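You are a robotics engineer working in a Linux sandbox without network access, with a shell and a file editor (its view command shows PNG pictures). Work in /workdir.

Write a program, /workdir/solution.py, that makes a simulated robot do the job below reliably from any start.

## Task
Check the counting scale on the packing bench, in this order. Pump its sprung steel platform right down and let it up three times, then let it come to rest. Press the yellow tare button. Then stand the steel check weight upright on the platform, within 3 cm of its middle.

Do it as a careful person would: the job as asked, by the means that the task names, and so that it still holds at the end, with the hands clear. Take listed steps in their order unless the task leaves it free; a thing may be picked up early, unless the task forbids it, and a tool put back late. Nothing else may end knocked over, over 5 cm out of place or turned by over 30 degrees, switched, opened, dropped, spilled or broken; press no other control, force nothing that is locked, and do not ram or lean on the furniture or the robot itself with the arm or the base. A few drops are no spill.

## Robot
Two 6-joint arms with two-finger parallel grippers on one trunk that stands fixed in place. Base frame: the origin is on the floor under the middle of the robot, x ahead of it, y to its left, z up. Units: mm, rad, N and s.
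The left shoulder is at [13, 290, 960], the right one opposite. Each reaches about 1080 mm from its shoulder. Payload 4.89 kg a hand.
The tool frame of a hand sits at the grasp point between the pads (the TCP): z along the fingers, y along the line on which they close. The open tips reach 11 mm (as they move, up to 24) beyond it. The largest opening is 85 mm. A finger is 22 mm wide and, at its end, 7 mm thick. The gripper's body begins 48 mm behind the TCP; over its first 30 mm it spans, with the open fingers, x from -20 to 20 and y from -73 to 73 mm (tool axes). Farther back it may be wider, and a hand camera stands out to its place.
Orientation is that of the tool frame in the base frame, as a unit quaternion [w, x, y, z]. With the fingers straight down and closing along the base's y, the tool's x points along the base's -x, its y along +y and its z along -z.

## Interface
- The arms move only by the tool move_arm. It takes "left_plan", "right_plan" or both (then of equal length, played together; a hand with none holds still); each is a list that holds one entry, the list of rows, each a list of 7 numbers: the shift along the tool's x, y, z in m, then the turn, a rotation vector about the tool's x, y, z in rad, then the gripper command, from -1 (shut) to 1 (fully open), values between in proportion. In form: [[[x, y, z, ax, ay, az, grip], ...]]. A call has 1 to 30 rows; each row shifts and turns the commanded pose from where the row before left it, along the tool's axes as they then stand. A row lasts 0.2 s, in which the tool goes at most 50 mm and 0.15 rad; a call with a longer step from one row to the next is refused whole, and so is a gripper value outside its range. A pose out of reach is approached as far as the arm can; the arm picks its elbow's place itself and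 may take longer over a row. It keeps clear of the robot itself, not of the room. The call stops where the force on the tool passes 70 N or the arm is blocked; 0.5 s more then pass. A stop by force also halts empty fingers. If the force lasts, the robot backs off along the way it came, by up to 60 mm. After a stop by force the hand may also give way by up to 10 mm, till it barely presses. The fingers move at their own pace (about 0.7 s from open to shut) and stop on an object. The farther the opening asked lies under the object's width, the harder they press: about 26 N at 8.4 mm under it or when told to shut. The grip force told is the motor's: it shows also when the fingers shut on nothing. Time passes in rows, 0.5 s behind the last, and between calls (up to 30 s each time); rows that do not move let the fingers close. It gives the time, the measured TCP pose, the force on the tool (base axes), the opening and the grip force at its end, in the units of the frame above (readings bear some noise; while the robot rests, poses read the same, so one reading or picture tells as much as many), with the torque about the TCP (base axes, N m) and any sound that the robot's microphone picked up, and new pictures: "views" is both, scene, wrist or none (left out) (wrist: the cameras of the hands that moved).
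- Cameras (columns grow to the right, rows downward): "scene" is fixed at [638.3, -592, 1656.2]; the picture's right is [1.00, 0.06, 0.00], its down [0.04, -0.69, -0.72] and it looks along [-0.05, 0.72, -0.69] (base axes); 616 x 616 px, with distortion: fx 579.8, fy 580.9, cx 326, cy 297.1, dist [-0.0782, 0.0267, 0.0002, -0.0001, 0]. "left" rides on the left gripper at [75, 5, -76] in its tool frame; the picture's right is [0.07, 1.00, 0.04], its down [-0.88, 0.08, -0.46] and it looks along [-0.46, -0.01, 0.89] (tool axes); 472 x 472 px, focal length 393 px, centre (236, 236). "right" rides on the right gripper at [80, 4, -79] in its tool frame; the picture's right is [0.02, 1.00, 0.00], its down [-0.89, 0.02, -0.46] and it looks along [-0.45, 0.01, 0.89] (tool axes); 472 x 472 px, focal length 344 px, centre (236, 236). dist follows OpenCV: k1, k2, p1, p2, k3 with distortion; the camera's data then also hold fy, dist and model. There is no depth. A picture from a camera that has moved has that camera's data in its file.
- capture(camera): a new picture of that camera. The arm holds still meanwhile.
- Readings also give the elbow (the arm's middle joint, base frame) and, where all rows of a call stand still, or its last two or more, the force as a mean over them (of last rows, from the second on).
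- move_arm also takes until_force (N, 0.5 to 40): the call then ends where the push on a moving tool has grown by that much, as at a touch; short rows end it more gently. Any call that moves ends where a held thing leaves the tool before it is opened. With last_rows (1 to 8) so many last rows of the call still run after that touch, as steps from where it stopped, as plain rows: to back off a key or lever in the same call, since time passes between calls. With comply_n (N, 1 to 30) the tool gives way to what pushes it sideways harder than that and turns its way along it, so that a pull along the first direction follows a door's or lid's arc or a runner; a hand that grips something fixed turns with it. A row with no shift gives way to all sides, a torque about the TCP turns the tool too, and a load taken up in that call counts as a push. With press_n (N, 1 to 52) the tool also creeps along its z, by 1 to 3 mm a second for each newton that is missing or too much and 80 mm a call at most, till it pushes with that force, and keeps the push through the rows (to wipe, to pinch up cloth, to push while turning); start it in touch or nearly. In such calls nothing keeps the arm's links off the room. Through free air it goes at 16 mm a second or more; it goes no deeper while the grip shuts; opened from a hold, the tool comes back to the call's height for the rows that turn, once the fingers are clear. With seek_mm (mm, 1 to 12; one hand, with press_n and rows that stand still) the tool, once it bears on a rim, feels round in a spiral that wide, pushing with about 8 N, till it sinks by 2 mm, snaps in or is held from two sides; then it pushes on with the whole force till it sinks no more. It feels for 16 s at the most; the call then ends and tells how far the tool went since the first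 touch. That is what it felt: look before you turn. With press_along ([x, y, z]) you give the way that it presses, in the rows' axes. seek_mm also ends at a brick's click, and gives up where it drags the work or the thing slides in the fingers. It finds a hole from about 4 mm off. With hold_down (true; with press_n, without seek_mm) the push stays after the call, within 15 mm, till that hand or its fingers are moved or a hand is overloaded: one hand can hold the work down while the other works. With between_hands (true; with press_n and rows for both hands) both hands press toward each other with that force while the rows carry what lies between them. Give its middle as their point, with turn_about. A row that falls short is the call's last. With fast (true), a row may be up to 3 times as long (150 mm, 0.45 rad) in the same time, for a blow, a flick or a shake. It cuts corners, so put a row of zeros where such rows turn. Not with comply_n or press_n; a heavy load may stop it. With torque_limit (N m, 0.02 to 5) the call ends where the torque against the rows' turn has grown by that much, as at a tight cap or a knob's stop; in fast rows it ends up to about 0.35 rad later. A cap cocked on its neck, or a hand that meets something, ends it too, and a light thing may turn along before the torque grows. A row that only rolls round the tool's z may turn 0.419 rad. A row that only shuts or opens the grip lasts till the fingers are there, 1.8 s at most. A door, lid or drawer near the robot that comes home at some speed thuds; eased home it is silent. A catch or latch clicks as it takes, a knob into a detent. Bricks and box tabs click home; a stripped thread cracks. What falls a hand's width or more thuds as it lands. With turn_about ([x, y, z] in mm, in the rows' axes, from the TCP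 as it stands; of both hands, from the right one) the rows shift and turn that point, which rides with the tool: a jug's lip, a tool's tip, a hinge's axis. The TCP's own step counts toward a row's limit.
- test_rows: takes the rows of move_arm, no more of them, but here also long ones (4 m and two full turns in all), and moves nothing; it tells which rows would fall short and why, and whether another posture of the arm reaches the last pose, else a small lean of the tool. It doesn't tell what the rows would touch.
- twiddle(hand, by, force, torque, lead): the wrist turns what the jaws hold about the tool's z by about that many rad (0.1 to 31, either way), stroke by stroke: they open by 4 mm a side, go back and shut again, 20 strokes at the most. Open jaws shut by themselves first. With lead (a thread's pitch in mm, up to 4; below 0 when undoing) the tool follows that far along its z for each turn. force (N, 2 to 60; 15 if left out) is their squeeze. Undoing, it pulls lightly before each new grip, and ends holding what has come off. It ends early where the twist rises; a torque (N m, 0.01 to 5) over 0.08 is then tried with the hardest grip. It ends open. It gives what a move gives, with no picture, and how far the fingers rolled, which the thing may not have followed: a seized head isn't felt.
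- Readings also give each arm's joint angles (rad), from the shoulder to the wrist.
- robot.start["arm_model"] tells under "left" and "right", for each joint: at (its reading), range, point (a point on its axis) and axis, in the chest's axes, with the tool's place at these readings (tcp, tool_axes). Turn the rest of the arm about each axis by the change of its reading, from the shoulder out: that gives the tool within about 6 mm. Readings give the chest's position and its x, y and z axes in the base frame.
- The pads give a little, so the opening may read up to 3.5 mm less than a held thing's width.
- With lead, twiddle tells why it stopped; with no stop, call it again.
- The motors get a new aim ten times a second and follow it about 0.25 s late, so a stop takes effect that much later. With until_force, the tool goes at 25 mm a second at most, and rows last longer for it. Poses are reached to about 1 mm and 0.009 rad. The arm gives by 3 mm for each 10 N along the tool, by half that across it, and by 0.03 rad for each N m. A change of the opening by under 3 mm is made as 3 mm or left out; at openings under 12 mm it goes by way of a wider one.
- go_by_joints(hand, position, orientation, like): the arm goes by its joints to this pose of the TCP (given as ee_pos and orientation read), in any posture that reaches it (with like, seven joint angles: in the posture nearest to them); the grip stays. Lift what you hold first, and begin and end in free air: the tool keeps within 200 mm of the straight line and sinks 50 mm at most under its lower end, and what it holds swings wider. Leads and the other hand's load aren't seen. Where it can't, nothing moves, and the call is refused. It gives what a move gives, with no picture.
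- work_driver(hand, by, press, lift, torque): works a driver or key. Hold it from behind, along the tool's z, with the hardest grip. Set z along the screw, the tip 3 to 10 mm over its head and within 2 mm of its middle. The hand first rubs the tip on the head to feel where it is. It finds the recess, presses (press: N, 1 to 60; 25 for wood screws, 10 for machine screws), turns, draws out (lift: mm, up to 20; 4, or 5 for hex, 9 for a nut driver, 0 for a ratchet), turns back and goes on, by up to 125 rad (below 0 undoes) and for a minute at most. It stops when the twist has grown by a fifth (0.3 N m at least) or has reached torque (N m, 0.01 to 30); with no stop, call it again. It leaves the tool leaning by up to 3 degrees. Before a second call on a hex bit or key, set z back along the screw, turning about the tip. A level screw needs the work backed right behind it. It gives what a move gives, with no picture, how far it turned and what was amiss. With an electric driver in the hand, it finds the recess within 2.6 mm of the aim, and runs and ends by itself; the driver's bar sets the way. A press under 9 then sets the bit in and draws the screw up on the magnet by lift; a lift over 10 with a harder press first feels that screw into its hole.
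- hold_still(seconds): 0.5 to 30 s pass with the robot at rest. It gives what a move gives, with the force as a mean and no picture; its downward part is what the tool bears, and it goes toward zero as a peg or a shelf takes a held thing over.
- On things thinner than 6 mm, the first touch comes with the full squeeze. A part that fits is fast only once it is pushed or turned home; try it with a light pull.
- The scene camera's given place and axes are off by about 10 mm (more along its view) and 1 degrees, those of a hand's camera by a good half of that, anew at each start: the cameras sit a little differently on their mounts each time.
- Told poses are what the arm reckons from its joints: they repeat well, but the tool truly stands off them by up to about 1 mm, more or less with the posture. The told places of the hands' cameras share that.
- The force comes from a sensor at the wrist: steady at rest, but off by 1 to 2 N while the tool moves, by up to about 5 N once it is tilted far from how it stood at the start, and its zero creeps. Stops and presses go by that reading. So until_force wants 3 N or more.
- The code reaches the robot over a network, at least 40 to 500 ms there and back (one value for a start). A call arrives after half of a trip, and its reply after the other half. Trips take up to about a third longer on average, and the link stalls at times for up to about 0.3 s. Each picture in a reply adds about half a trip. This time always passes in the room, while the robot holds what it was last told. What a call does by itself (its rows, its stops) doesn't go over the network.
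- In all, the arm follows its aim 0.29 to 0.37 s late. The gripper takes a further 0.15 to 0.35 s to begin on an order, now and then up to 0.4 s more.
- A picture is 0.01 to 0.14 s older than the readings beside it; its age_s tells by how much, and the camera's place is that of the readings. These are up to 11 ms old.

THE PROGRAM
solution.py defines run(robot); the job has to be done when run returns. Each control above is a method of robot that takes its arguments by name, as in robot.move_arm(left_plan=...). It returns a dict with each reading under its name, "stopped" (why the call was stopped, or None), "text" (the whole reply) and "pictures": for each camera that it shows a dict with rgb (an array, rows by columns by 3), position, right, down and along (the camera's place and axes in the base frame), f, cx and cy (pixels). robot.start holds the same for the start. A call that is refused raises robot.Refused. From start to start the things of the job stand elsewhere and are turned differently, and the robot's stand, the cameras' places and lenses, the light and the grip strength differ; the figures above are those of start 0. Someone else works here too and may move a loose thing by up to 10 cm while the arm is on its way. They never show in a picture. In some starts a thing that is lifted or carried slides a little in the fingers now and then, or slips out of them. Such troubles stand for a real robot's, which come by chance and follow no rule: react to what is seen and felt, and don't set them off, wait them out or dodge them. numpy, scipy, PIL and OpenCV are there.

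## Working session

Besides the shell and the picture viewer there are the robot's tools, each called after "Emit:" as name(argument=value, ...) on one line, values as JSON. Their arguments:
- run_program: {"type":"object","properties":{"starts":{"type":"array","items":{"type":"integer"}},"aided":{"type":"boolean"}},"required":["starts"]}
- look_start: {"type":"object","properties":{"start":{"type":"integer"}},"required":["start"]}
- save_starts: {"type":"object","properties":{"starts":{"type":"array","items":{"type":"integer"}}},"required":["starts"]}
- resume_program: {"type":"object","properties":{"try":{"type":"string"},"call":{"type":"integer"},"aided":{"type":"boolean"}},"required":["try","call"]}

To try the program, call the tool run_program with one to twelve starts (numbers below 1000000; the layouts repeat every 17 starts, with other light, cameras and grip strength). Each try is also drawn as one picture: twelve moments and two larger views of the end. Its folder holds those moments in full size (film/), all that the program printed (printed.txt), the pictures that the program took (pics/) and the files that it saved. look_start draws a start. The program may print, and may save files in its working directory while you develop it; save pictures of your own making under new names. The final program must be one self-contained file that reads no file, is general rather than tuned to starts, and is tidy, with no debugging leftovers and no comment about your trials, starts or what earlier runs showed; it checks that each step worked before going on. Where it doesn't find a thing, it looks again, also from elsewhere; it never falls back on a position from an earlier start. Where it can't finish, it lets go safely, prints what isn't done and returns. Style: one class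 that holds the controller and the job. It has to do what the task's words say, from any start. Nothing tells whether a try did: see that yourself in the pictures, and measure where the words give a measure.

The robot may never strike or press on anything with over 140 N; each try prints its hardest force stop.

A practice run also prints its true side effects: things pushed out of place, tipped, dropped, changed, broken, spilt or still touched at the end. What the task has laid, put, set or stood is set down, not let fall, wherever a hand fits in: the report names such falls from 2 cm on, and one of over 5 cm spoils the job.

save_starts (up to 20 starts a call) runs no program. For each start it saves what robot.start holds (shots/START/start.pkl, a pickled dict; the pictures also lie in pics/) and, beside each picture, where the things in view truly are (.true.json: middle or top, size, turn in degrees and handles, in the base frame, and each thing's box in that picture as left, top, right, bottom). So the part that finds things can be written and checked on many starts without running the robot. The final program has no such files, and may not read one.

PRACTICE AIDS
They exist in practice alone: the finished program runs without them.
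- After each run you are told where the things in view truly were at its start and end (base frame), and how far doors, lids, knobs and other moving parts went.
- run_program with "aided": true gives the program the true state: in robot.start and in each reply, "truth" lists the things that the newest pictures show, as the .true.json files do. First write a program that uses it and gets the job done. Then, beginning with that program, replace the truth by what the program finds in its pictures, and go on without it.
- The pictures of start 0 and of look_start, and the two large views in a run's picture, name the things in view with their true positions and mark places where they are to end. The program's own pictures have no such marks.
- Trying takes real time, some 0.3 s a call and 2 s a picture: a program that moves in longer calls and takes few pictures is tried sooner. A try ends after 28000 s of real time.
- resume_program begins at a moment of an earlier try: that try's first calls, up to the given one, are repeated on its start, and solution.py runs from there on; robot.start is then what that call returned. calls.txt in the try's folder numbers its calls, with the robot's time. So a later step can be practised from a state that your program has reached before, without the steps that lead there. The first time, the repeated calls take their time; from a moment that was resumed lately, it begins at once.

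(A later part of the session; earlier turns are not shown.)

Emit:
run_program(starts=[53,30,54,55,56,57,58,59])

```text
start 53: the program ran to its end; ended at 445 s after 219 calls; force stops 0; side effects: none; picture: runs/017_start53/film.png
truly, at the start (base frame, mm): counting scale platform middle [734.0, 210.0, 957.0], slid to 0.0 (shut -2.0, open 14.0); counting scale tare button middle [673.0, 18.0, 943.0], slid to -0.0 (shut 0.0, open 5.0); five hundred gram check weight middle [999.0, -66.0, 907.0], turned 159.0 degrees; counting scale pan top [734.0, 210.0, 961.0], turned -44.0 degrees
truly, at the end (base frame, mm): counting scale platform middle [734.0, 210.0, 955.0], slid to 2.0 (shut -2.0, open 14.0); counting scale tare button middle [673.0, 18.0, 943.0], slid to -0.0 (shut 0.0, open 5.0); five hundred gram check weight middle [769.0, 238.0, 985.0], turned -126.0 degrees; counting scale pan top [734.0, 210.0, 959.0], turned -44.0 degrees; finished sensor middle [766.0, -35.0, 918.0], turned 7.0 degrees; finished sensor middle [949.0, 80.0, 918.0], turned -80.0 degrees; finished sensor middle [891.0, -32.0, 918.0], turned -36.0 degrees; pens drawer middle [703.0, 78.0, 753.0], slid to 0.0 (shut 0.0, open 408.0)
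truly, parts that move: counting scale platform slides from -2 (shut) to 14 (open) mm: 0 at the start, 0 to 14 on the way, 2 at the end; counting scale tare button slides from 0 (shut) to 5 (open) mm: -0 at the start, -0 to 5 on the way, -0 at the end; pens drawer slides from 0 (shut) to 408 (open) mm: 0 at the start, 0 to 0 on the way, 0 at the end; blisters drawer slides from 0 (shut) to 408 (open) mm: 0 at the start, 0 to 0 on the way, 0 at the end; blister sealer ram slides from 0 (shut) to 55 (open) mm: 0 at the start, 0 to 0 on the way, 0 at the end; blister sealer heat switch turns from 0 (shut) to 90 (open) degrees: 0 at the start, 0 to 0 on the way, 0 at the end
DBG scale [735.35 209.07 961.36   5.51] 3
; survey [[380, -12], [170, -186], [276, 38]]; 0.84@383,-14; 0.91@383,-12; 0.87@383,-13; pick [-0.2   0.45 -3.14] 41.9; 0.78@11,55; 0.85@12,54; 0.83@12,54; pick [-0.2   0.45 -3.14] 41.6; 0.79@7,45; 0.84@7,45; 0.82@7,44; pick [-0.4   0.45 -3.14] 40.3; 0.79@6,45; 0.87@7,45; 0.82@6,44; pick [-0.4   0.45 -3.14] 41.6; 0.80@6,44; 0.84@7,44; 0.80@7,44; pick [-0.4   0.45 -3.14] 41.6; 0.81@7,44; 0.86@7,44; 0.80@7,43; pick [-0.4   0.45 -3.14] 40.3; 0.79@6,43; 0.79@7,43; 0.83@7,42; pick [-0.5   0.45 -3.14] 41.9; 0.79@9,50; 0.89@9,50; 0.81@9,49; pick [-0.3   0.45 -3.14] 41.6; 0.80@6,45; Stopped, as the weight couldn't be stood on the platform. Not done: standing the weight on the platform.

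start 30: the program ran to its end; ended at 797 s after 336 calls; force stops 0; side effects: none; picture: runs/017_start30/film.png
truly, at the start (base frame, mm): counting scale platform middle [752.0, 188.0, 960.0], slid to 0.0 (shut -2.0, open 14.0); counting scale tare button middle [674.0, 2.0, 946.0], slid to -0.0 (shut 0.0, open 5.0); five hundred gram check weight middle [926.0, -400.0, 910.0], turned 160.0 degrees; counting scale pan top [752.0, 188.0, 964.0], turned -49.0 degrees
truly, at the end (base frame, mm): counting scale platform middle [752.0, 188.0, 958.0], slid to 2.0 (shut -2.0, open 14.0); counting scale tare button middle [674.0, 2.0, 946.0], slid to -0.0 (shut 0.0, open 5.0); five hundred gram check weight middle [793.0, 211.0, 988.0], turned -157.0 degrees; counting scale pan top [752.0, 188.0, 962.0], turned -49.0 degrees; pens drawer middle [710.0, 59.0, 756.0], slid to 0.0 (shut 0.0, open 408.0); finished sensor middle [901.0, -146.0, 921.0], turned -68.0 degrees
truly, parts that move: counting scale platform slides from -2 (shut) to 14 (open) mm: 0 at the start, 0 to 14 on the way, 2 at the end; counting scale tare button slides from 0 (shut) to 5 (open) mm: -0 at the start, -0 to 5 on the way, -0 at the end; pens drawer slides from 0 (shut) to 408 (open) mm: 0 at the start, 0 to 0 on the way, 0 at the end; blisters drawer slides from 0 (shut) to 408 (open) mm: 0 at the start, 0 to 0 on the way, 0 at the end; blister sealer ram slides from 0 (shut) to 55 (open) mm: 0 at the start, 0 to 0 on the way, 0 at the end; blister sealer lever turns from 0 (shut) to 80 (open) degrees: -0 at the start, -0 to -0 on the way, -0 at the end
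DBG scale [752.82 186.28 962.79   5.42] 3
; survey [[556, -248], [450, -220], [398, -4]]; 0.88@560,-251; 0.83@558,-251; none; 0.70@614,-206; 0.86@615,-205; 0.87@615,-205; 
STOP 162.7 stopped in row 9 (right hand): the held thing left the tool; the comma; 0.90@595,-230; 0.82@594,-230; 0.83@594,-230; pick [1.6  0.55 3.14] 41.9; 
STOP 206.2 stopped in row 8 (right hand): the held thing left the tool; the comma; travel False; 0.87@306,-241; 0.83@306,-243; 0.84@305,-243; pick [-2.1   0.85 -3.14] 41.9; 0.61@17,65; 0.47@18,66; survey [[450, -220], [398, -5], [406, -110]]; 0.45@388,-129; 0.53@378,-278 L-13; 0.39@378,52; 0.44@341,-140; 0.46@383,-113; 0.49@386,-207 L-159; 0.56@382,-207 L-157; 0.43@384,-208 L-159; survey [[16, 65], [449, -219], [398, -5]]; 0.80@17,65; 0.87@17,64; 0.87@18,64; pick [0.3  0.45 3.14] 41.3; 0.63@8,58; 0.87@9,58; 0.84@9,58; pick [0.5  0.45 3.14] 41.9; 0.61@9,52; 0.55@19,33 L88; survey [[398, -5], [450, -220], [406, -110]]; 0.38@382,-98; 0.45@341,-140; 0.46@379,-252; 0.53@378,-276 L-12; 0.46@383,-112; 0.50@386,-207 L-159; 0.58@381,-203 L-158; 0.46@335,3; survey [[9, 54], [449, -218], [396, -4]]; 0.78@9,54; 0.78@9,53; 0.87@9,53; pick [0.9  0.55 3.14] 41.6; 0.63@9,52; 0.77@9,53; 0.87@9,53; pick [0.9  0.55 3.14] 41.3; 0.75@9,53; 0.78@9,52; 0.87@9,53; pick [0.9  0.55 3.14] 41.9; 0.63@10,51; 0.83@10,52; 0.87@10,52; pick [0.7  0.45 3.14] 40.8; 0.64@8,47; Stopped, as the weight couldn't be stood on the platform. Not done: standing the weight on the platform.

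start 54: the program ran to its end; ended at 173 s after 77 calls; force stops 0; side effects: none; picture: runs/017_start54/film.png
truly, at the start (base frame, mm): counting scale platform middle [743.0, 236.0, 957.0], slid to 0.0 (shut -2.0, open 14.0); counting scale tare button middle [682.0, 44.0, 944.0], slid to -0.0 (shut 0.0, open 5.0); five hundred gram check weight middle [978.0, -52.0, 908.0], turned 30.0 degrees; counting scale pan top [743.0, 236.0, 961.0], turned -44.0 degrees
truly, at the end (base frame, mm): counting scale platform middle [743.0, 236.0, 957.0], slid to 0.0 (shut -2.0, open 14.0); counting scale tare button middle [682.0, 44.0, 944.0], slid to -0.0 (shut 0.0, open 5.0); five hundred gram check weight middle [997.0, 28.0, 908.0], turned 33.0 degrees; counting scale pan top [743.0, 236.0, 961.0], turned -44.0 degrees; finished sensor middle [870.0, 35.0, 918.0], turned -68.0 degrees; finished sensor middle [1005.0, 170.0, 918.0], turned -2.0 degrees; finished sensor middle [842.0, -106.0, 918.0], turned -83.0 degrees; blister sealer ram middle [1090.0, -210.0, 1094.0], slid to 0.0 (shut 0.0, open 55.0); pens drawer middle [713.0, 104.0, 754.0], slid to 0.0 (shut 0.0, open 408.0)
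truly, parts that move: counting scale platform slides from -2 (shut) to 14 (open) mm: 0 at the start, 0 to 14 on the way, 0 at the end; counting scale tare button slides from 0 (shut) to 5 (open) mm: -0 at the start, -0 to 5 on the way, -0 at the end; pens drawer slides from 0 (shut) to 408 (open) mm: 0 at the start, 0 to 0 on the way, 0 at the end; blisters drawer slides from 0 (shut) to 408 (open) mm: 0 at the start, 0 to 0 on the way, 0 at the end; blister sealer ram slides from 0 (shut) to 55 (open) mm: 0 at the start, 0 to 0 on the way, 0 at the end
DBG scale [741.89 236.21 961.27   5.52] 3
; survey [[366, -45], [356, -186], [282, -63]]; 0.78@370,-44; 0.89@370,-42; 0.46@325,-53 L-100; 0.79@338,41; 0.86@338,43; 0.86@338,43; pick [0.4  0.75 3.14] 41.4; travel False; Stopped, as the weight couldn't be carried to the platform. Not done: standing the weight on the platform.

start 55: the program ran to its end; ended at 195 s after 81 calls; force stops 0; side effects: none; picture: runs/017_start55/film.png
truly, at the start (base frame, mm): counting scale platform middle [688.0, 202.0, 947.0], slid to 0.0 (shut -2.0, open 14.0); counting scale tare button middle [630.0, 10.0, 933.0], slid to -0.0 (shut 0.0, open 5.0); five hundred gram check weight middle [752.0, -202.0, 897.0], turned 122.0 degrees; counting scale pan top [688.0, 202.0, 951.0], turned -43.0 degrees
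truly, at the end (base frame, mm): counting scale platform middle [688.0, 202.0, 947.0], slid to 0.0 (shut -2.0, open 14.0); counting scale tare button middle [630.0, 10.0, 933.0], slid to -0.0 (shut 0.0, open 5.0); five hundred gram check weight middle [720.0, -210.0, 897.0], turned 121.0 degrees; counting scale pan top [688.0, 202.0, 951.0], turned -43.0 degrees; finished sensor middle [661.0, -95.0, 908.0], turned -70.0 degrees; finished sensor middle [763.0, -44.0, 908.0], turned -11.0 degrees; blister sealer ram middle [1040.0, -241.0, 1084.0], slid to 0.0 (shut 0.0, open 55.0); finished sensor middle [880.0, 106.0, 908.0], turned -69.0 degrees; pens drawer middle [659.0, 70.0, 743.0], slid to 0.0 (shut 0.0, open 408.0)
truly, parts that move: counting scale platform slides from -2 (shut) to 14 (open) mm: 0 at the start, 0 to 14 on the way, 0 at the end; counting scale tare button slides from 0 (shut) to 5 (open) mm: -0 at the start, -0 to 5 on the way, -0 at the end; pens drawer slides from 0 (shut) to 408 (open) mm: 0 at the start, 0 to 0 on the way, 0 at the end; blister sealer ram slides from 0 (shut) to 55 (open) mm: 0 at the start, 0 to 0 on the way, 0 at the end; blister sealer heat switch turns from 0 (shut) to 90 (open) degrees: 0 at the start, 0 to 0 on the way, 0 at the end
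DBG scale [686.44 203.28 950.26   5.53] 3
; survey [[322, -253], [213, -246], [830, -127]]; 0.88@323,-252; 0.87@322,-252; 0.86@323,-252; 
STOP 129.6 stopped in row 7 (right hand): the force on the tool changed by as muc; 0.87@326,-254; g2.50,0.95,3.14; 0.81@327,-254; 0.84@327,-254; pick [2.5  0.95 3.14] 42.0; travel False; Stopped, as the weight couldn't be carried to the platform. Not done: standing the weight on the platform.

start 56: the program ran to its end; ended at 434 s after 231 calls; force stops 0; side effects: none; picture: runs/017_start56/film.png
truly, at the start (base frame, mm): counting scale platform middle [729.0, 278.0, 953.0], slid to 0.0 (shut -2.0, open 14.0); counting scale tare button middle [671.0, 85.0, 939.0], slid to -0.0 (shut 0.0, open 5.0); five hundred gram check weight middle [984.0, -343.0, 903.0], turned -103.0 degrees; counting scale pan top [729.0, 278.0, 957.0], turned -44.0 degrees
truly, at the end (base frame, mm): counting scale platform middle [729.0, 278.0, 951.0], slid to 2.0 (shut -2.0, open 14.0); counting scale tare button middle [671.0, 85.0, 939.0], slid to -0.0 (shut 0.0, open 5.0); five hundred gram check weight middle [758.0, 299.0, 981.0], turned 172.0 degrees; counting scale pan top [729.0, 278.0, 955.0], turned -44.0 degrees; finished sensor middle [892.0, -20.0, 914.0], turned -72.0 degrees; pens drawer middle [700.0, 145.0, 749.0], slid to 0.0 (shut 0.0, open 408.0); finished sensor middle [799.0, -127.0, 914.0], turned -11.0 degrees; finished sensor middle [1025.0, 113.0, 914.0], turned -69.0 degrees
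truly, parts that move: counting scale platform slides from -2 (shut) to 14 (open) mm: 0 at the start, 0 to 14 on the way, 2 at the end; counting scale tare button slides from 0 (shut) to 5 (open) mm: -0 at the start, -0 to 5 on the way, -0 at the end; pens drawer slides from 0 (shut) to 408 (open) mm: 0 at the start, 0 to 0 on the way, 0 at the end; blisters drawer slides from 0 (shut) to 408 (open) mm: 0 at the start, 0 to 0 on the way, 0 at the end; blister sealer ram slides from 0 (shut) to 55 (open) mm: 0 at the start, 0 to 0 on the way, 0 at the end; blister sealer lever turns from 0 (shut) to 80 (open) degrees: -0 at the start, -0 to -0 on the way, -0 at the end
DBG scale [728.54 277.04 956.16   5.52] 3
; survey [[611, -274], [298, -82], [357, -262]]; 0.89@614,-273; 0.79@613,-273; 0.83@613,-273; 
STOP 113.2 stopped in row 9 (right hand): the force on the tool changed by as muc; 0.89@616,-272; g1.50,0.75,3.14; 0.85@615,-271; 0.85@615,-271; pick [1.5  0.75 3.14] 41.6; 0.69@5,44; 0.86@6,44; 0.79@6,45; pick [0.3  0.55 3.14] 41.6; 0.71@6,39; 0.87@6,39; 0.74@7,40; pick [0.4  0.55 3.14] 40.9; 0.70@6,35; 0.86@7,35; 0.79@7,35; pick [0.5  0.55 3.14] 42.0; 0.71@7,36; 0.86@7,35; 0.80@7,36; pick [0.5  0.55 3.14] 40.9; 0.73@7,36; 0.85@7,36; 0.80@7,37; pick [0.5  0.55 3.14] 42.0; 0.70@6,37; 0.83@7,37; 0.81@7,38; pick [0.5  0.55 3.14] 40.9; 0.72@6,38; 0.83@7,38; 0.80@7,39; pick [0.5  0.55 3.14] 42.0; 0.72@5,37; Stopped, as the weight couldn't be stood on the platform. Not done: standing the weight on the platform.

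start 57: the program ran to its end; ended at 538 s after 233 calls; force stops 0; side effects: none; picture: runs/017_start57/film.png
truly, at the start (base frame, mm): counting scale platform middle [750.0, 246.0, 957.0], slid to 0.0 (shut -2.0, open 14.0); counting scale tare button middle [692.0, 53.0, 943.0], slid to -0.0 (shut 0.0, open 5.0); five hundred gram check weight middle [937.0, -304.0, 907.0], turned 78.0 degrees; counting scale pan top [750.0, 246.0, 961.0], turned -43.0 degrees
truly, at the end (base frame, mm): counting scale platform middle [750.0, 246.0, 955.0], slid to 2.0 (shut -2.0, open 14.0); counting scale tare button middle [692.0, 53.0, 943.0], slid to -0.0 (shut 0.0, open 5.0); five hundred gram check weight middle [785.0, 270.0, 985.0], turned 92.0 degrees; counting scale pan top [750.0, 246.0, 959.0], turned -43.0 degrees; finished sensor middle [804.0, -31.0, 918.0], turned -53.0 degrees; finished sensor middle [945.0, -6.0, 918.0], turned -57.0 degrees; pens drawer middle [722.0, 113.0, 753.0], slid to 0.0 (shut 0.0, open 408.0); finished sensor middle [1017.0, 120.0, 918.0], turned -56.0 degrees
truly, parts that move: counting scale platform slides from -2 (shut) to 14 (open) mm: 0 at the start, 0 to 14 on the way, 2 at the end; counting scale tare button slides from 0 (shut) to 5 (open) mm: -0 at the start, -0 to 5 on the way, -0 at the end; pens drawer slides from 0 (shut) to 408 (open) mm: 0 at the start, 0 to 0 on the way, 0 at the end; blisters drawer slides from 0 (shut) to 408 (open) mm: 0 at the start, 0 to 0 on the way, 0 at the end; blister sealer ram slides from 0 (shut) to 55 (open) mm: 0 at the start, 0 to 0 on the way, 0 at the end; blister sealer lever turns from 0 (shut) to 80 (open) degrees: -0 at the start, -0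 to -0 on the way, -0 at the end
DBG scale [749.91 245.56 960.62   5.53] 3
; survey [[513, -275], [521, -11], [265, -194]]; 0.87@512,-274; 0.83@512,-275; 0.44@508,-304 L-71; 0.73@590,-232; 0.85@590,-232; 0.88@590,-232; pick [-0.9   0.65 -3.14] 40.3; 0.75@4,37; 0.84@4,36; 0.81@4,36; pick [0.6  0.55 3.14] 40.8; 0.77@9,38; 0.83@10,37; 0.83@10,37; pick [0.6  0.55 3.14] 41.6; 0.79@8,40; 0.82@9,39; 0.82@9,39; pick [0.6  0.55 3.14] 41.9; 0.77@8,40; 0.81@9,39; 0.82@9,40; pick [0.6  0.55 3.14] 40.8; 0.76@8,42; 0.85@8,41; 0.81@8,41; pick [0.5  0.55 3.14] 40.8; 0.79@9,40; 0.81@9,39; 0.82@9,39; pick [0.6  0.55 3.14] 41.6; 0.78@8,40; 0.80@9,39; 0.82@9,40; pick [0.6  0.55 3.14] 41.9; 0.76@8,41; Stopped, as the weight couldn't be stood on the platform. Not done: standing the weight on the platform.

start 58: the program ran to its end; ended at 207 s after 96 calls; force stops 0; side effects: none; picture: runs/017_start58/film.png
truly, at the start (base frame, mm): counting scale platform middle [690.0, 225.0, 964.0], slid to 0.0 (shut -2.0, open 14.0); counting scale tare button middle [637.0, 31.0, 950.0], slid to -0.0 (shut 0.0, open 5.0); five hundred gram check weight middle [905.0, -380.0, 915.0], turned -123.0 degrees; counting scale pan top [690.0, 225.0, 968.0], turned -42.0 degrees; finished sensor middle [796.0, -216.0, 925.0], turned -5.0 degrees
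truly, at the end (base frame, mm): counting scale platform middle [690.0, 225.0, 964.0], slid to 0.0 (shut -2.0, open 14.0); counting scale tare button middle [637.0, 31.0, 950.0], slid to -0.0 (shut 0.0, open 5.0); five hundred gram check weight middle [864.0, -368.0, 915.0], turned -117.0 degrees; counting scale pan top [690.0, 225.0, 968.0], turned -42.0 degrees; finished sensor middle [796.0, -216.0, 925.0], turned -5.0 degrees; blister sealer ram middle [1054.0, -209.0, 1101.0], slid to 0.0 (shut 0.0, open 55.0); finished sensor middle [864.0, -69.0, 925.0], turned -93.0 degrees
truly, parts that move: counting scale platform slides from -2 (shut) to 14 (open) mm: 0 at the start, 0 to 14 on the way, 0 at the end; counting scale tare button slides from 0 (shut) to 5 (open) mm: -0 at the start, -0 to 5 on the way, -0 at the end; pens drawer slides from 0 (shut) to 408 (open) mm: 0 at the start, 0 to 0 on the way, 0 at the end; blisters drawer slides from 0 (shut) to 408 (open) mm: 0 at the start, 0 to 0 on the way, 0 at the end; blister sealer ram slides from 0 (shut) to 55 (open) mm: 0 at the start, 0 to 0 on the way, 0 at the end; blister sealer lever turns from 0 (shut) to 80 (open) degrees: -0 at the start, -0 to -0 on the way, -0 at the end
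DBG scale [690.23 224.33 967.75   5.55] 3
; survey [[565, -304], [-142, -179], [379, -130]]; 0.81@566,-303; 0.80@566,-303; none; 0.80@565,-301; g1.90,0.75,3.14; 0.82@564,-303; 0.80@564,-303; 
STOP 155.5 stopped in row 9 (right hand): the held thing left the tool; the comma; 0.82@554,-309; 0.76@552,-309; 0.83@552,-309; pick [2.   0.65 3.14] 40.8; travel False; Stopped, as the weight couldn't be carried to the platform. Not done: standing the weight on the platform.

start 59: the program ran to its end; ended at 455 s after 232 calls; force stops 0; side effects: none; picture: runs/017_start59/film.png
truly, at the start (base frame, mm): counting scale platform middle [780.0, 187.0, 951.0], slid to 0.0 (shut -2.0, open 14.0); counting scale tare button middle [706.0, 0.0, 937.0], slid to -0.0 (shut 0.0, open 5.0); five hundred gram check weight middle [978.0, -339.0, 901.0], turned 167.0 degrees; counting scale pan top [780.0, 187.0, 955.0], turned -48.0 degrees
truly, at the end (base frame, mm): counting scale platform middle [780.0, 187.0, 949.0], slid to 2.0 (shut -2.0, open 14.0); counting scale tare button middle [706.0, 0.0, 937.0], slid to -0.0 (shut 0.0, open 5.0); five hundred gram check weight middle [816.0, 208.0, 979.0], turned 61.0 degrees; counting scale pan top [780.0, 187.0, 953.0], turned -48.0 degrees; finished sensor middle [838.0, -71.0, 912.0], turned -1.0 degrees; finished sensor middle [988.0, -47.0, 912.0], turned -85.0 degrees; pens drawer middle [740.0, 57.0, 747.0], slid to 0.0 (shut 0.0, open 408.0); finished sensor middle [1032.0, 117.0, 912.0], turned -87.0 degrees
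truly, parts that move: counting scale platform slides from -2 (shut) to 14 (open) mm: 0 at the start, 0 to 14 on the way, 2 at the end; counting scale tare button slides from 0 (shut) to 5 (open) mm: -0 at the start, -0 to 5 on the way, -0 at the end; pens drawer slides from 0 (shut) to 408 (open) mm: 0 at the start, 0 to 0 on the way, 0 at the end; blisters drawer slides from 0 (shut) to 408 (open) mm: 0 at the start, 0 to 0 on the way, 0 at the end; blister sealer ram slides from 0 (shut) to 55 (open) mm: 0 at the start, 0 to 0 on the way, 0 at the end; blister sealer lever turns from 0 (shut) to 80 (open) degrees: -0 at the start, -0 to -0 on the way, -0 at the end
DBG scale [779.89 186.13 955.     5.44] 3
; survey [[522, -206], [261, -98], [362, -16]]; 0.88@525,-200; 0.85@524,-200; 0.86@524,-201; 
STOP 116.2 stopped in row 8 (right hand): the force on the tool changed by as muc; 0.89@525,-200; g1.40,0.45,3.44; 0.84@524,-200; 0.84@525,-200; pick [1.4  0.45 3.44] 40.8; 0.68@7,49; 0.82@8,48; 0.88@8,48; pick [0.7  0.55 3.14] 40.8; 0.70@12,48; 0.86@13,47; 0.85@13,47; pick [0.2  0.45 3.14] 41.2; 0.72@7,39; 0.82@9,38; 0.75@8,40; pick [0.6  0.45 3.14] 41.2; 0.71@8,41; 0.83@9,41; 0.82@10,40; pick [0.5  0.45 3.14] 41.5; 0.73@7,41; 0.83@8,40; 0.82@8,40; pick [0.5  0.45 3.14] 41.2; 0.72@8,39; 0.85@9,39; 0.81@10,38; pick [0.5  0.45 3.14] 41.5; 0.73@7,39; 0.83@9,38; 0.83@9,38; pick [0.6  0.45 3.14] 40.8; 0.71@7,42; Stopped, as the weight couldn't be stood on the platform. Not done: standing the weight on the platform.
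```

```bash
cd /workdir && cat my/mk.sh && cat my/dbg_tail.py && sed -n 1,520p my/main.py
```

```text
#!/bin/bash
# mk.sh [tail files...] : solution.py = main + tails
cd /workdir; cat my/main.py "$@" > solution.py; python -m py_compile solution.py && wc -l solution.py


# ---- development tracing (not part of the final program)
def _trace():
    def wrap(name, show):
        inner = getattr(ScaleCheck, name)
        def outer(self, *a, **k):
            r = inner(self, *a, **k)
            t = show(self, r, *a, **k)
            if t: print(t, end="; ")
            return r
        setattr(ScaleCheck, name, outer)
    def s_play(self, r, steps, hand="right", **o):
        st = self.state["stopped"]
        if st and (o.get("until_force", 8) == 8 or "as much as was asked" not in st):
            return f"\nSTOP {self.state['time']} {st[:70]}"
    wrap("play", s_play)
    wrap("search", lambda self, r, area, camera="right": None if area == MAP else " ".join(f"{s:.2f}@{p[0]:.0f},{p[1]:.0f}" + ("" if stands(p) else f" L{np.degrees(np.arctan2(p[4],p[3])):.0f}") for s, p in r[:1]) or "none")
    wrap("travel", lambda self, r, *a, **k: None if r else "travel False")
    wrap("survey", lambda self, r, *a: "survey " + str([p[:2].round().astype(int).tolist() for p in r[:3]]))
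    def s_plan(self, r, w, failed):
        import pickle, os
        if not os.path.exists("map.pkl"): pickle.dump((self.scale, self.bare, w, self.base, self.side), open("map.pkl", "wb"))
        return "g" + ",".join(f"{x:.2f}" for x in r[0][3:]) if failed else None
    wrap("plan_grasp", s_plan)
    wrap("pick", lambda self, r, *a: f"pick {r is not None and self.taken_from[3:].round(2)} {self.state['right_finger_gap']}")
    wrap("pump", lambda self, r: f"DBG scale {self.scale.round(2)} {len(self.sightings)}\n")
_trace()
"""Checks the counting scale: pumps its platform, tares it and stands the check weight on it.

Lengths are in mm. The scale's frame has its origin on top of the platform's middle, with x to the
right of someone who reads the display, y away from them and z up; the scale's pose is (x, y, z, yaw).
A pose of the hand is (x, y, z, swing, tilt, roll) in the base frame: the fingers are tilted outward
from straight down, swung to the left of the arm's plane, and rolled (pi: the camera is on top).
The weight is given in the scale's frame, by the spot that it rests on and its axis from foot to knob.
"""
from itertools import product

import cv2
import numpy as np
from scipy import ndimage
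from scipy.optimize import least_squares
from scipy.spatial.transform import Rotation

UP = np.array([0.0, 0.0, 1.0])

# The scale, in its own frame. Rectangles are (x0, x1, y0, y1).
PAN = (-123.0, 123.0, -123.0, 123.0)
PAN_TRAVEL = 14.0
LOADED_PAN = -2.0
BODY = (-130.0, 130.0, -210.0, 130.0)
DECK = -21.0
DISPLAY = (-100.0, 40.0, -190.0, -150.0)
BUTTON = np.array([90.0, -180.0, -13.0])
BUTTON_RADIUS = 11.0
BUTTON_TRAVEL = 5.0
BENCH = -80.0

# The weight: its width in the grip, its load in N, and the (radius, height) of its two upper edges.
WIDTH = 41.0
LOAD = 4.9
RIM = (20.3, 41.5)
KNOB = (12.0, 53.0)

# The part of the bench that is mapped, and the points on it that the hand's camera looks at.
MAP = (-400.0, 1001.0, -500.0, 400.0)
CELL = 3.0
SURVEY = ((250, -140), (500, -220), (740, -220), (300, 130))
WIDER_SURVEY = ((-200, -170), (-150, 180), (90, 230), (420, 200), (380, -60))

# The arm and the hand.
UPPER_ARM, FOREARM, WRIST_LINK, HAND_LENGTH = 425.0, 392.0, 100.0, 242.0
FINGERS_DOWN = np.diag([-1.0, 1.0, -1.0])
FULL_GAP, GRASP_GAP = 85.0, 64.0
GRASP_HEIGHT = 27.0
GRASP_TILTS = np.linspace(-0.65, 1.05, 18)
HOVER = 115.0
CARRY_HEIGHT = BENCH + GRASP_HEIGHT + HOVER
MOUNT_SPREAD = {"scene": (7, 7, 10, 0.012, 0.012, 0.012), "hand": (4, 4, 4, 0.007, 0.007, 0.007)}

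# Spheres (x, y, z, radius) in the tool frame that enclose the hand when it is opened for the weight.
HAND_SPHERES = np.array(
    [(x, side * y, z, radius) for side in (-1, 1) for x, y, z, radius in (
        (-6, 35, 13, 6), (6, 35, 13, 6), (-5, 37, -2, 8), (5, 37, -2, 8),
        (0, 42, -22, 15), (0, 44, -48, 19), (0, 35, -75, 25))]
    + [(0, 0, -72, 25), (0, 0, -110, 42), (-42, 0, -106, 24), (50, 0, -110, 20), (80, 0, -92, 34),
       (0, 0, -150, 44), (0, 0, -195, 48), (0, 0, -242, 54), (0, 0, -270, 50)], float)


# ---------------------------------------------------------------- frames and cameras

def turn(angle):
    """Rotation about the vertical."""
    c, s = np.cos(angle), np.sin(angle)
    return np.array([[c, -s, 0.0], [s, c, 0.0], [0.0, 0.0, 1.0]])


def raised(pose, rise):
    return pose + [0.0, 0.0, rise, 0.0, 0.0, 0.0]


def from_scale(scale, points):
    return np.asarray(points, float) @ turn(scale[3]).T + scale[:3]


def to_scale(scale, points):
    return (np.asarray(points, float) - scale[:3]) @ turn(scale[3])


def lattice(x0, x1, y0, y1, z, step):
    x, y = np.meshgrid(np.linspace(x0, x1, round((x1 - x0) / step) + 1),
                       np.linspace(y0, y1, round((y1 - y0) / step) + 1))
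    return np.stack([x, y, np.full_like(x, z)], -1)


def square(middle, half):
    return middle[0] - half, middle[0] + half, middle[1] - half, middle[1] + half


def inside(points, rectangle, margin=0.0):
    x0, x1, y0, y1 = rectangle
    x, y = points[..., 0], points[..., 1]
    return (x0 - margin < x) & (x < x1 + margin) & (y0 - margin < y) & (y < y1 + margin)


def apart(points, point):
    """Distance as seen from above."""
    return np.linalg.norm(np.asarray(points)[..., :2] - point[:2], axis=-1)


def make_view(camera, picture):
    """A camera's data, with its picture as logarithmic lightness, yellowness and redness."""
    red, green, blue = cv2.split(np.log(cv2.GaussianBlur(picture["rgb"].astype(np.float32), (0, 0), 0.8) + 12.0))
    return {
        "camera": camera,
        "position": np.array(picture["position"], float),
        "axes": np.column_stack([picture[axis] for axis in ("right", "down", "along")]),
        "focal": np.array([picture["f"], picture.get("fy", picture["f"])]),
        "centre": np.array([picture["cx"], picture["cy"]]) - 0.5,
        "dist": np.array(picture.get("dist", np.zeros(5)), float),
        "image": cv2.merge([(red + green + blue) / 3, (red + green) / 2 - blue, red - green]),
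    }


def remounted(view, error):
    """The view with its camera shifted and turned by the error of its mount."""
    axes = view["axes"]
    return dict(view, position=view["position"] + axes @ error[:3],
                axes=axes @ Rotation.from_rotvec(error[3:]).as_matrix())


def project(view, points):
    local = (points - view["position"]) @ view["axes"]
    depth = np.maximum(local[..., 2], 1e-3)
    x, y = np.clip(local[..., 0] / depth, -2, 2), np.clip(local[..., 1] / depth, -2, 2)
    k1, k2, p1, p2, k3 = view["dist"]
    r2 = np.minimum(x * x + y * y, 1.0)
    gain = 1 + r2 * (k1 + r2 * (k2 + r2 * k3))
    bent = np.stack([x * gain + 2 * p1 * x * y + p2 * (r2 + 2 * x * x),
                     y * gain + 2 * p2 * x * y + p1 * (r2 + 2 * y * y)], -1)
    return bent * view["focal"] + view["centre"]


def sight_line(view, pixel):
    (fx, fy), (cx, cy) = view["focal"], view["centre"]
    matrix = np.array([[fx, 0, cx], [0, fy, cy], [0, 0, 1]])
    x, y = cv2.undistortPoints(np.array([[pixel]], float), matrix, view["dist"])[0, 0]
    return view["axes"] @ [x, y, 1.0]


def sample(view, pixels):
    """The colours at a 2-D array of pixel positions; NaN outside the picture."""
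    return cv2.remap(view["image"], pixels.astype(np.float32), None, cv2.INTER_LINEAR,
                     borderMode=cv2.BORDER_CONSTANT, borderValue=[np.nan] * 4)


def colours_at(view, scale, points):
    return sample(view, project(view, from_scale(scale, points)))


# ---------------------------------------------------------------- seeing the scale

def yellow_spots(view, count=6):
    """Pixels (with radii) of round spots that are yellower than all their surroundings."""
    yellow = view["image"][..., 1]
    best, size = np.zeros_like(yellow), np.zeros_like(yellow)
    for radius in (4.0, 5.5, 7.5, 10.0, 13.5, 18.0):
        reach = round(radius * 1.9)
        ring = cv2.circle(np.zeros((2 * reach + 1,) * 2, np.uint8), (reach, reach), reach, 1)
        around = cv2.dilate(cv2.GaussianBlur(yellow, (0, 0), radius / 3), ring)
        contrast = cv2.GaussianBlur(yellow, (0, 0), radius / 2) - around
        size[contrast > best] = radius
        best = np.maximum(best, contrast)
    spots = []
    while len(spots) < count and best.max() > 0.12:
        row, column = np.unravel_index(best.argmax(), best.shape)
        spots.append((np.array([column, row], float), size[row, column]))
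        cv2.circle(best, (int(column), int(row)), int(3 * size[row, column]), 0, -1)
    return spots


def scale_template():
    """Points on the scale, with the lightness and the yellowness expected there (NaN: any)."""
    left, right, front, back = DISPLAY
    parts = [
        (lattice(left + 4, right - 4, front + 4, back - 4, DECK, 8), 1.0, 1.0),
        (lattice(left, right, front - 3, front - 3, DECK, 6), 0.0, np.nan),
        (lattice(left, right, back + 3, back + 3, DECK, 6), 0.0, np.nan),
        (lattice(left, right + 20, front - 11, front - 11, DECK, 6), 0.0, 0.0),
        (lattice(left, right + 20, back + 10, back + 10, DECK, 6), 0.0, 0.0),
        (lattice(left - 12, left - 12, front, back, DECK, 4), 0.0, 0.0),
        (lattice(right + 10, right + 22, front, back, DECK, 6), 0.0, 0.0),
        (lattice(-110, 110, -115, 110, 0, 45), np.nan, 0.7),
    ]
    return (np.vstack([points.reshape(-1, 3) for points, _, _ in parts]),
            np.vstack([np.tile(look, (points.size // 3, 1)) for points, *look in parts]))


def correlation(samples, expected):
    """Correlation of each row of samples with the expected values; unseen points count against it."""
    samples, expected = samples[:, np.isfinite(expected)], expected[np.isfinite(expected)]
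    seen = np.isfinite(samples)
    count = np.maximum(seen.sum(1, keepdims=True), 1)
    a, b = np.where(seen, samples, 0.0), seen * expected
    a = seen * (a - a.sum(1, keepdims=True) / count)
    b = seen * (b - b.sum(1, keepdims=True) / count)
    return (a * b).sum(1) / np.sqrt((a * a).sum(1) * (b * b).sum(1) + 1e-6) * seen.mean(1)


def guess_scale(view):
    """The scale's rough pose, by the template's best match about any yellow spot, or None."""
    points, looks = scale_template()
    yaws = np.radians(np.arange(0.0, 360.0, 2.5))
    offsets = np.array([(points - BUTTON) @ turn(yaw).T for yaw in yaws])
    best, scale = 0.45, None
    for pixel, radius in yellow_spots(view):
        line = sight_line(view, pixel)
        for depth in view["focal"][0] * BUTTON_RADIUS / radius * np.geomspace(0.55, 1.7, 34):
            button = view["position"] + depth * line
            seen = sample(view, project(view, button + offsets))
            scores = (correlation(seen[..., 0], looks[:, 0]) + correlation(seen[..., 1], looks[:, 1])) / 2
            if scores.max() > best:
                best, yaw = scores.max(), yaws[scores.argmax()]
                scale = np.r_[button - turn(yaw) @ BUTTON, yaw]
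    return scale


def scale_outline():
    """Points on the edges of the platform and of the display, and their outward normals."""
    points, normals = [], []
    for (x0, x1, y0, y1), z, step in ((PAN, 0.0, 10), (DISPLAY, DECK, 6)):
        for side, normal in (((x0, x0, y0 + step, y1 - step), (-1, 0, 0)),
                             ((x1, x1, y0 + step, y1 - step), (1, 0, 0)),
                             ((x0 + step, x1 - step, y0, y0), (0, -1, 0)),
                             ((x0 + step, x1 - step, y1, y1), (0, 1, 0))):
            edge = lattice(*side, z, step).reshape(-1, 3)
            points += list(edge)
            normals += [normal] * len(edge)
    return np.array(points), np.array(normals, float)


def match_outline(view, scale, search):
    """Edge points, the pixels where they are seen within `search` mm, and the way across the edge."""
    points, normals = scale_outline()
    eye = to_scale(scale, view["position"])
    plain = (points[:, 2] == DECK) | (((eye - points) * normals).sum(1) < 0.15 * eye[2])
    points, normals = points[plain], normals[plain]
    steps = np.arange(-search - 1, search + 1.01, 0.25)
    pixels = project(view, from_scale(scale, points[:, None] + steps[:, None] * normals[:, None]))
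    along = project(view, from_scale(scale, points + np.cross(UP, normals))) - project(view, from_scale(scale, points))
    along /= np.linalg.norm(along, axis=1, keepdims=True) + 1e-9
    profile = sum(sample(view, pixels + k * along[:, None]) for k in (-2, -1, 0, 1, 2)) / 5
    slope = cv2.blur(profile[:, 8:] - profile[:, :-8], (3, 1))
    strength = np.where(points[:, 2:] == DECK, -slope[..., 0], np.linalg.norm(slope * [1, 2, 2], axis=2))
    rows, peak = np.arange(len(points)), np.nan_to_num(strength).argmax(1)
    good = np.isfinite(strength).all(1) & (strength[rows, peak] > 0.04) & (0 < peak) & (peak < strength.shape[1] - 1)
    return points[good], pixels[rows, peak + 4][good], (along[:, ::-1] * [1, -1])[good]


def outline_misfit(view, scale, matches):
    points, pixels, across = matches
    return ((project(view, from_scale(scale, points)) - pixels) * across).sum(1)


def adjust(sightings, scale, height=None):
    """The scale's pose and the cameras' mounting errors that best explain all (view, matches)."""
    cameras = sorted({view["camera"] for view, _ in sightings})
    spread = np.array([MOUNT_SPREAD["scene" if camera == "scene" else "hand"] for camera in cameras])

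    def unpack(x):
        return x[:4], dict(zip(cameras, x[4:].reshape(-1, 6) * spread))

    def residuals(x):
        pose, errors = unpack(x)
        misfit = np.concatenate([outline_misfit(remounted(view, errors[view["camera"]]), pose, matches)
                                 for view, matches in sightings])
        robust = 0.5 * np.sign(misfit) * np.sqrt(np.log1p((misfit / 0.7) ** 2))
        return np.r_[robust, x[4:], 0.0 if height is None else (pose[2] - height) / 0.3]

    return unpack(least_squares(residuals, np.r_[scale, np.zeros(spread.size)], x_scale="jac", max_nfev=40).x)


def sight_scale(view):
    """The scale's pose in this view and its matched edges, or None if it isn't plainly seen."""
    scale, fitted = guess_scale(view), view
    if scale is None:
        return None
    for search in (12, 8, 5, 3):
        matches = match_outline(fitted, scale, search)
        if len(matches[0]) < 40:
            return None
        scale, errors = adjust([(view, matches)], scale)
        fitted = remounted(view, errors[view["camera"]])
    return (scale, matches) if (np.abs(outline_misfit(fitted, scale, matches)) < 1.0).sum() >= 60 else None


def platform_is_up(view, scale):
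    matches = match_outline(view, scale, 8)
    misfit = np.abs(outline_misfit(view, scale, matches))[matches[0][:, 2] == 0.0]
    return (misfit < 2.0).sum() >= max(15, len(misfit) / 2)


# ---------------------------------------------------------------- seeing the bench and the weight

def tones(views, scale):
    """Colour of the bench round the scale and of the grey platform, as these views show them."""
    def colours(*patches):
        points = np.vstack([lattice(*patch, 10).reshape(-1, 3) for patch in patches])
        seen = np.hstack([colours_at(view, scale, points[None]) for view in views])[0]
        return seen[np.isfinite(seen[:, 0])]

    around = colours((-240, 300, -300, -250, BENCH), (-240, -190, -200, 100, BENCH), (190, 240, -200, 100, BENCH))
    bench = around[around[:, 1] >= np.median(around[:, 1])]
    return np.median(bench, axis=0), np.median(colours((-100, 100, -100, 100, 0)), axis=0)


def warmth(colours, bench, grey):
    """Hue along the way from grey (0) to the bench's colour (1), and its distance off that way."""
    axis = bench[1:] - grey[1:]
    chroma = (colours[..., 1:] - grey[1:]) / (axis @ axis)
    return chroma @ axis, np.abs(chroma @ [-axis[1], axis[0]])


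def is_bench(colours, bench, grey):
    along, off = warmth(colours, bench, grey)
    return (0.67 < along) & (along < 1.6) & (off < 0.25) & (colours[..., 0] > bench[0] - 1.0)


def bare_bench(view, scale, tone):
    """The map's cells where this view shows the bench's top."""
    return ndimage.binary_opening(is_bench(colours_at(view, scale, lattice(*MAP, BENCH, CELL)), *tone), np.ones((3, 3)))


def map_cells(points):
    """Rows and columns of the map's cells under these points."""
    x0, x1, y0, y1 = MAP
    return tuple(np.rint((np.clip(points[..., axis], low, high) - low) / CELL).astype(int)
                 for axis, low, high in ((1, y0, y1), (0, x0, x1)))


def grown(footprint, margin):
    """The footprint widened on all sides, or narrowed by a margin below zero."""
    change = ndimage.maximum_filter if margin > 0 else ndimage.minimum_filter
    return change(footprint, 2 * round(abs(margin) / CELL) + 1)


def distance_to(footprint):
    return CELL * cv2.distanceTransform(np.uint8(~footprint), cv2.DIST_L2, 5)


def carrying_ways(bare, start, goal, count=12):
    """Pairs of points to carry a load by, the first keeping it best over open bench and the platform."""
    cells = lattice(*MAP, 0.0, CELL)
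    things = ~ndimage.binary_closing(bare, iterations=2) & ~inside(cells, BODY, 14) & (apart(cells, start) > 35)
    things |= apart(cells, BUTTON) < BUTTON_RADIUS
    rim = inside(cells, BODY) & ~inside(cells, PAN)
    risk = 0.1 + 4 * np.exp(-distance_to(things) / 15) + np.exp(-distance_to(rim) / 15)
    low, high = np.minimum(start, goal) - 150, np.maximum(start, goal) + 150
    points = np.vstack([start, goal, lattice(low[0], high[0], low[1], high[1], start[2], 30).reshape(-1, 3)])
    legs = np.array([risk[map_cells(np.linspace(end, points, 40))].mean(0) * apart(points, end) for end in points])
    totals = legs[0][:, None] + legs + legs[1] + 3.0 * (legs > 0) + 3.0 * (legs[0] > 0)[:, None] + 3.0 * (legs[1] > 0)
    return [points[list(divmod(index, len(points)))] for index in np.argsort(totals, axis=None)[:count]]


def obstacles(bare, weight=None):
    """What stands on the bench, as layers of (height, distance from each map cell to the footprint).

    Whatever wasn't seen bare counts as taken: small patches by loose parts, large ones by a machine
    with a low rim and a tall middle.
    """
    cells = lattice(*MAP, 0.0, CELL)
    labels, _ = ndimage.label(bare)
    bare = bare & (np.bincount(labels.ravel())[labels] > bare.sum() / 20)
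    left, front = np.percentile(cells[bare][:, :2], 0.3, axis=0)
    taken = ~bare & inside(cells, (left + 15, np.inf, front + 15, np.inf)) & ~inside(cells, BODY, 14)
    machine = grown(grown(taken, -90), 90)
    loose = taken & ~grown(machine, 18)
    if weight is not None:
        taken &= apart(cells, weight) > 29
    layers = [(0.0, inside(cells, PAN, 2)), (DECK + 2, inside(cells, BODY)),
              (BUTTON[2] + 6, apart(cells, BUTTON) < BUTTON_RADIUS + 4),
              (BENCH + 30, taken), (BENCH + 78, taken & loose), (BENCH + 700, grown(machine, -45))]
    return [(top, distance_to(footprint)) for top, footprint in layers]


def ring_kernel(radius, width, step):
    half = int((radius + 2.5 * width) / step) + 1
    x, y = np.meshgrid(*[np.arange(-half, half + 1) * step] * 2)
    ring = np.exp(-0.5 * ((np.hypot(x, y) - radius) / width) ** 2)
    return np.float32(ring / ring.sum()), np.float32(np.arctan2(y, x))


def pixel_size(view, scale, places, step):
    """The finest detail that a top view of these places shows."""
    distance = np.linalg.norm(from_scale(scale, places.mean((0, 1))) - view["position"])
    return max(1.0, step, distance / view["focal"][0])


def edge_directions(colours, step, blur):
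    """The edges of a top view, as complex numbers at twice their normal's angle, and how bold they are: up to 1."""
    colours = cv2.GaussianBlur(colours * np.float32([1, 2, 2]), (0, 0), max(0.3, blur / step / 2))
    dx, dy = (np.nan_to_num(cv2.Sobel(colours, -1, *order, scale=blur / step / 8)) for order in ((1, 0), (0, 1)))
    xx, yy, xy = (cv2.GaussianBlur(term.sum(2), (0, 0), max(0.3, 0.6 * blur / step))
                  for term in (dx * dx, dy * dy, dx * dy))
    return (xx - yy + 2j * xy) / (xx + yy + 0.02 ** 2), (xx + yy) / (xx + yy + 0.08 ** 2)


def circle_response(colours, radius, step, blur):
    """For each cell of a top view, how fully the edges about it follow a circle: up to 1."""
    edges, _ = edge_directions(colours, step, blur)
    ring, angle = ring_kernel(radius, 0.7 * blur, step)
    response = (cv2.filter2D(edges.real, -1, ring * np.cos(2 * angle))
                + cv2.filter2D(edges.imag, -1, ring * np.sin(2 * angle)))
    return response / np.maximum(cv2.filter2D(np.float32(np.isfinite(colours[..., 0])), -1, ring), 0.75)


def may_be_weight(colours, places, tone, step):
    """The cells of a top view that lie on the platform, or have bench round them and no blue within."""
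    if places[0, 0, 2] > DECK:
        return inside(places, PAN)
    bench_around = cv2.filter2D(np.float32(is_bench(colours, *tone)), -1, ring_kernel(28, 2, step)[0])
    blue_within = cv2.filter2D(np.float32(warmth(colours, *tone)[0] < -1.0), -1, ring_kernel(12, 6, step)[0])
    return (bench_around > 0.15) & (blue_within < 0.3) & ~inside(places, BODY, 8)


def standing_scores(view, scale, tone, area, floor, step):
    """Standing weights on this floor, and how well each fits the view, by the circles of its rim and knob."""
    places = lattice(*area, floor, step)
    blur = pixel_size(view, scale, places, step)
    rim, knob = (colours_at(view, scale, places + height * UP) for _, height in (RIM, KNOB))
    scores = 0.6 * circle_response(rim, RIM[0], step, blur) + 0.4 * circle_response(knob, KNOB[0], step, blur)
    scores *= may_be_weight(rim, places, tone, step)
    return np.c_[places.reshape(-1, 3), np.tile(UP, (scores.size, 1))], scores.ravel()


def lying_scores(view, scale, tone, area, floor, step):
    """Lying weights on this floor, and how well each fits: mirrored stripes of the body's length, then a knob."""
    places = lattice(*area, floor, step)
    colours = colours_at(view, scale, places + 1.5 * RIM[0] * UP)
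    edges, bold = edge_directions(colours, step, pixel_size(view, scale, places, step))
    bold *= inside(places, PAN, -3) if floor > DECK else ~inside(places, BODY, 3)
    stripes = ndimage.gaussian_filter(edges, 8 / step)
    rows, columns = np.tile(np.nonzero((np.abs(stripes) > 0.5) & may_be_weight(colours, places, tone, step)), 2)
    axes = np.exp(0.5j * np.angle(-stripes[rows, columns])) * np.repeat([1, -1], len(rows) // 2)

    def mean(field, *patch):
        offsets = lattice(*patch, 0.0, 4).reshape(-1, 3) @ [1, 1j, 0] / step
        cells = (columns + 1j * rows)[:, None] + axes[:, None] * offsets
        return ndimage.map_coordinates(field, [cells.imag, cells.real], order=0).mean(1)

    body, foot, shoulder = ((mean(edges, start, end, -13, 13) / axes ** 2).real
                            for start, end in ((-15, 15), (-21.5, -21.5), (21.5, 21.5)))
    knob = mean(bold, 26, 31, -8, 8) - mean(bold, -34, -28, -8, 8)
    beyond = mean(bold, 39, 43, -16, 16)
    beside = np.minimum(mean(bold, -20, 32, 28, 32), mean(bold, -20, 32, -32, -28))
    gleam = ndimage.maximum_filter(colours[..., 0] > tone[0][0] + 0.15, round(24 / step))[rows, columns]
    signs = [-body, -body, 0.6 + foot, 0.8 + shoulder, knob, 1 - beyond, 1 - beside, 0.55 + gleam]
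    axes = np.c_[axes.real, axes.imag, np.zeros(len(axes))]
    weights = np.c_[places[rows, columns] + (GRASP_HEIGHT - RIM[1] / 2) * axes, axes]
    return weights, np.cbrt(np.clip(signs, 0, 1).prod(0))


def peaks(weights, scores):
    """The three best (score, weight) that are apart from each other."""
    for _ in range(3):
        if scores.max(initial=0.0) > 0.3:
            best = weights[scores.argmax()]
            yield scores.max(), best
            scores = scores * (apart(weights, best) > 35)


def spot_weights(view, scale, tone, area):
    """The likeliest (score, weight) within the area, the best first."""
    found = []
    for floor in (BENCH, LOADED_PAN):
        found += peaks(*lying_scores(view, scale, tone, area, floor, 1.5))
        for _, rough in peaks(*standing_scores(view, scale, tone, area, floor, 1.5)):
            near, scores = standing_scores(view, scale, tone, square(rough, 40), floor, 0.5)
            found += peaks(near, scores * (apart(near, rough) < 5))
    return sorted(found, key=lambda entry: -entry[0])


def stands(weight):
    return weight[5] > 0.5


# ---------------------------------------------------------------- the robot and its job

class ScaleCheck:
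    """The controller of the right arm, and the job."""

    def __init__(self, robot):
        self.robot = robot
        self.state = robot.start
        model = robot.start["arm_model"]["right"]
        joints = np.array(model["point"]) @ robot.start["chest axes"] + robot.start["chest position"]
        self.base = joints[0]
        self.side = (joints[6] - joints[0]) @ model["axis"][1]
        position, axes = self.tool()
        rolled = self.attitude(np.r_[position, 0.0, 0.0, 0.0]).T @ axes
        self.angles = np.array([0.0, 0.0, np.arctan2(rolled[1, 0], rolled[0, 0])])
        self.gap = FULL_GAP
        camera = robot.start["pictures"]["right"]
        self.eye = axes.T @ (camera["position"] - position)
        self.gaze = axes.T @ (np.array(camera["along"]) - 0.12 * np.array(camera["down"]))
        self.scale = None
        self.sightings = []
        self.mounts = {}
        self.tones = {}
        self.bare = None
        self.taken_from = None

    # ------------------------------------------------------------ kinematics

    def tool(self, hand="right"):
        w, x, y, z = self.state[f"{hand}_orientation"]
        return np.array(self.state[f"{hand}_ee_pos"], float), Rotation.from_quat([x, y, z, w]).as_matrix()

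    def pose(self):
        return np.r_[self.tool()[0], self.angles]

    def heading(self, point):
        """Direction of the arm's plane when the hand hangs over this point."""
        x, y = point[:2] - self.base[:2]
        return np.arctan2(y, x) - np.arcsin(np.clip(self.side / np.hypot(x, y), -1, 1))

    def pointing(self, pose):
        """The level direction in which the fingers are tilted."""
```

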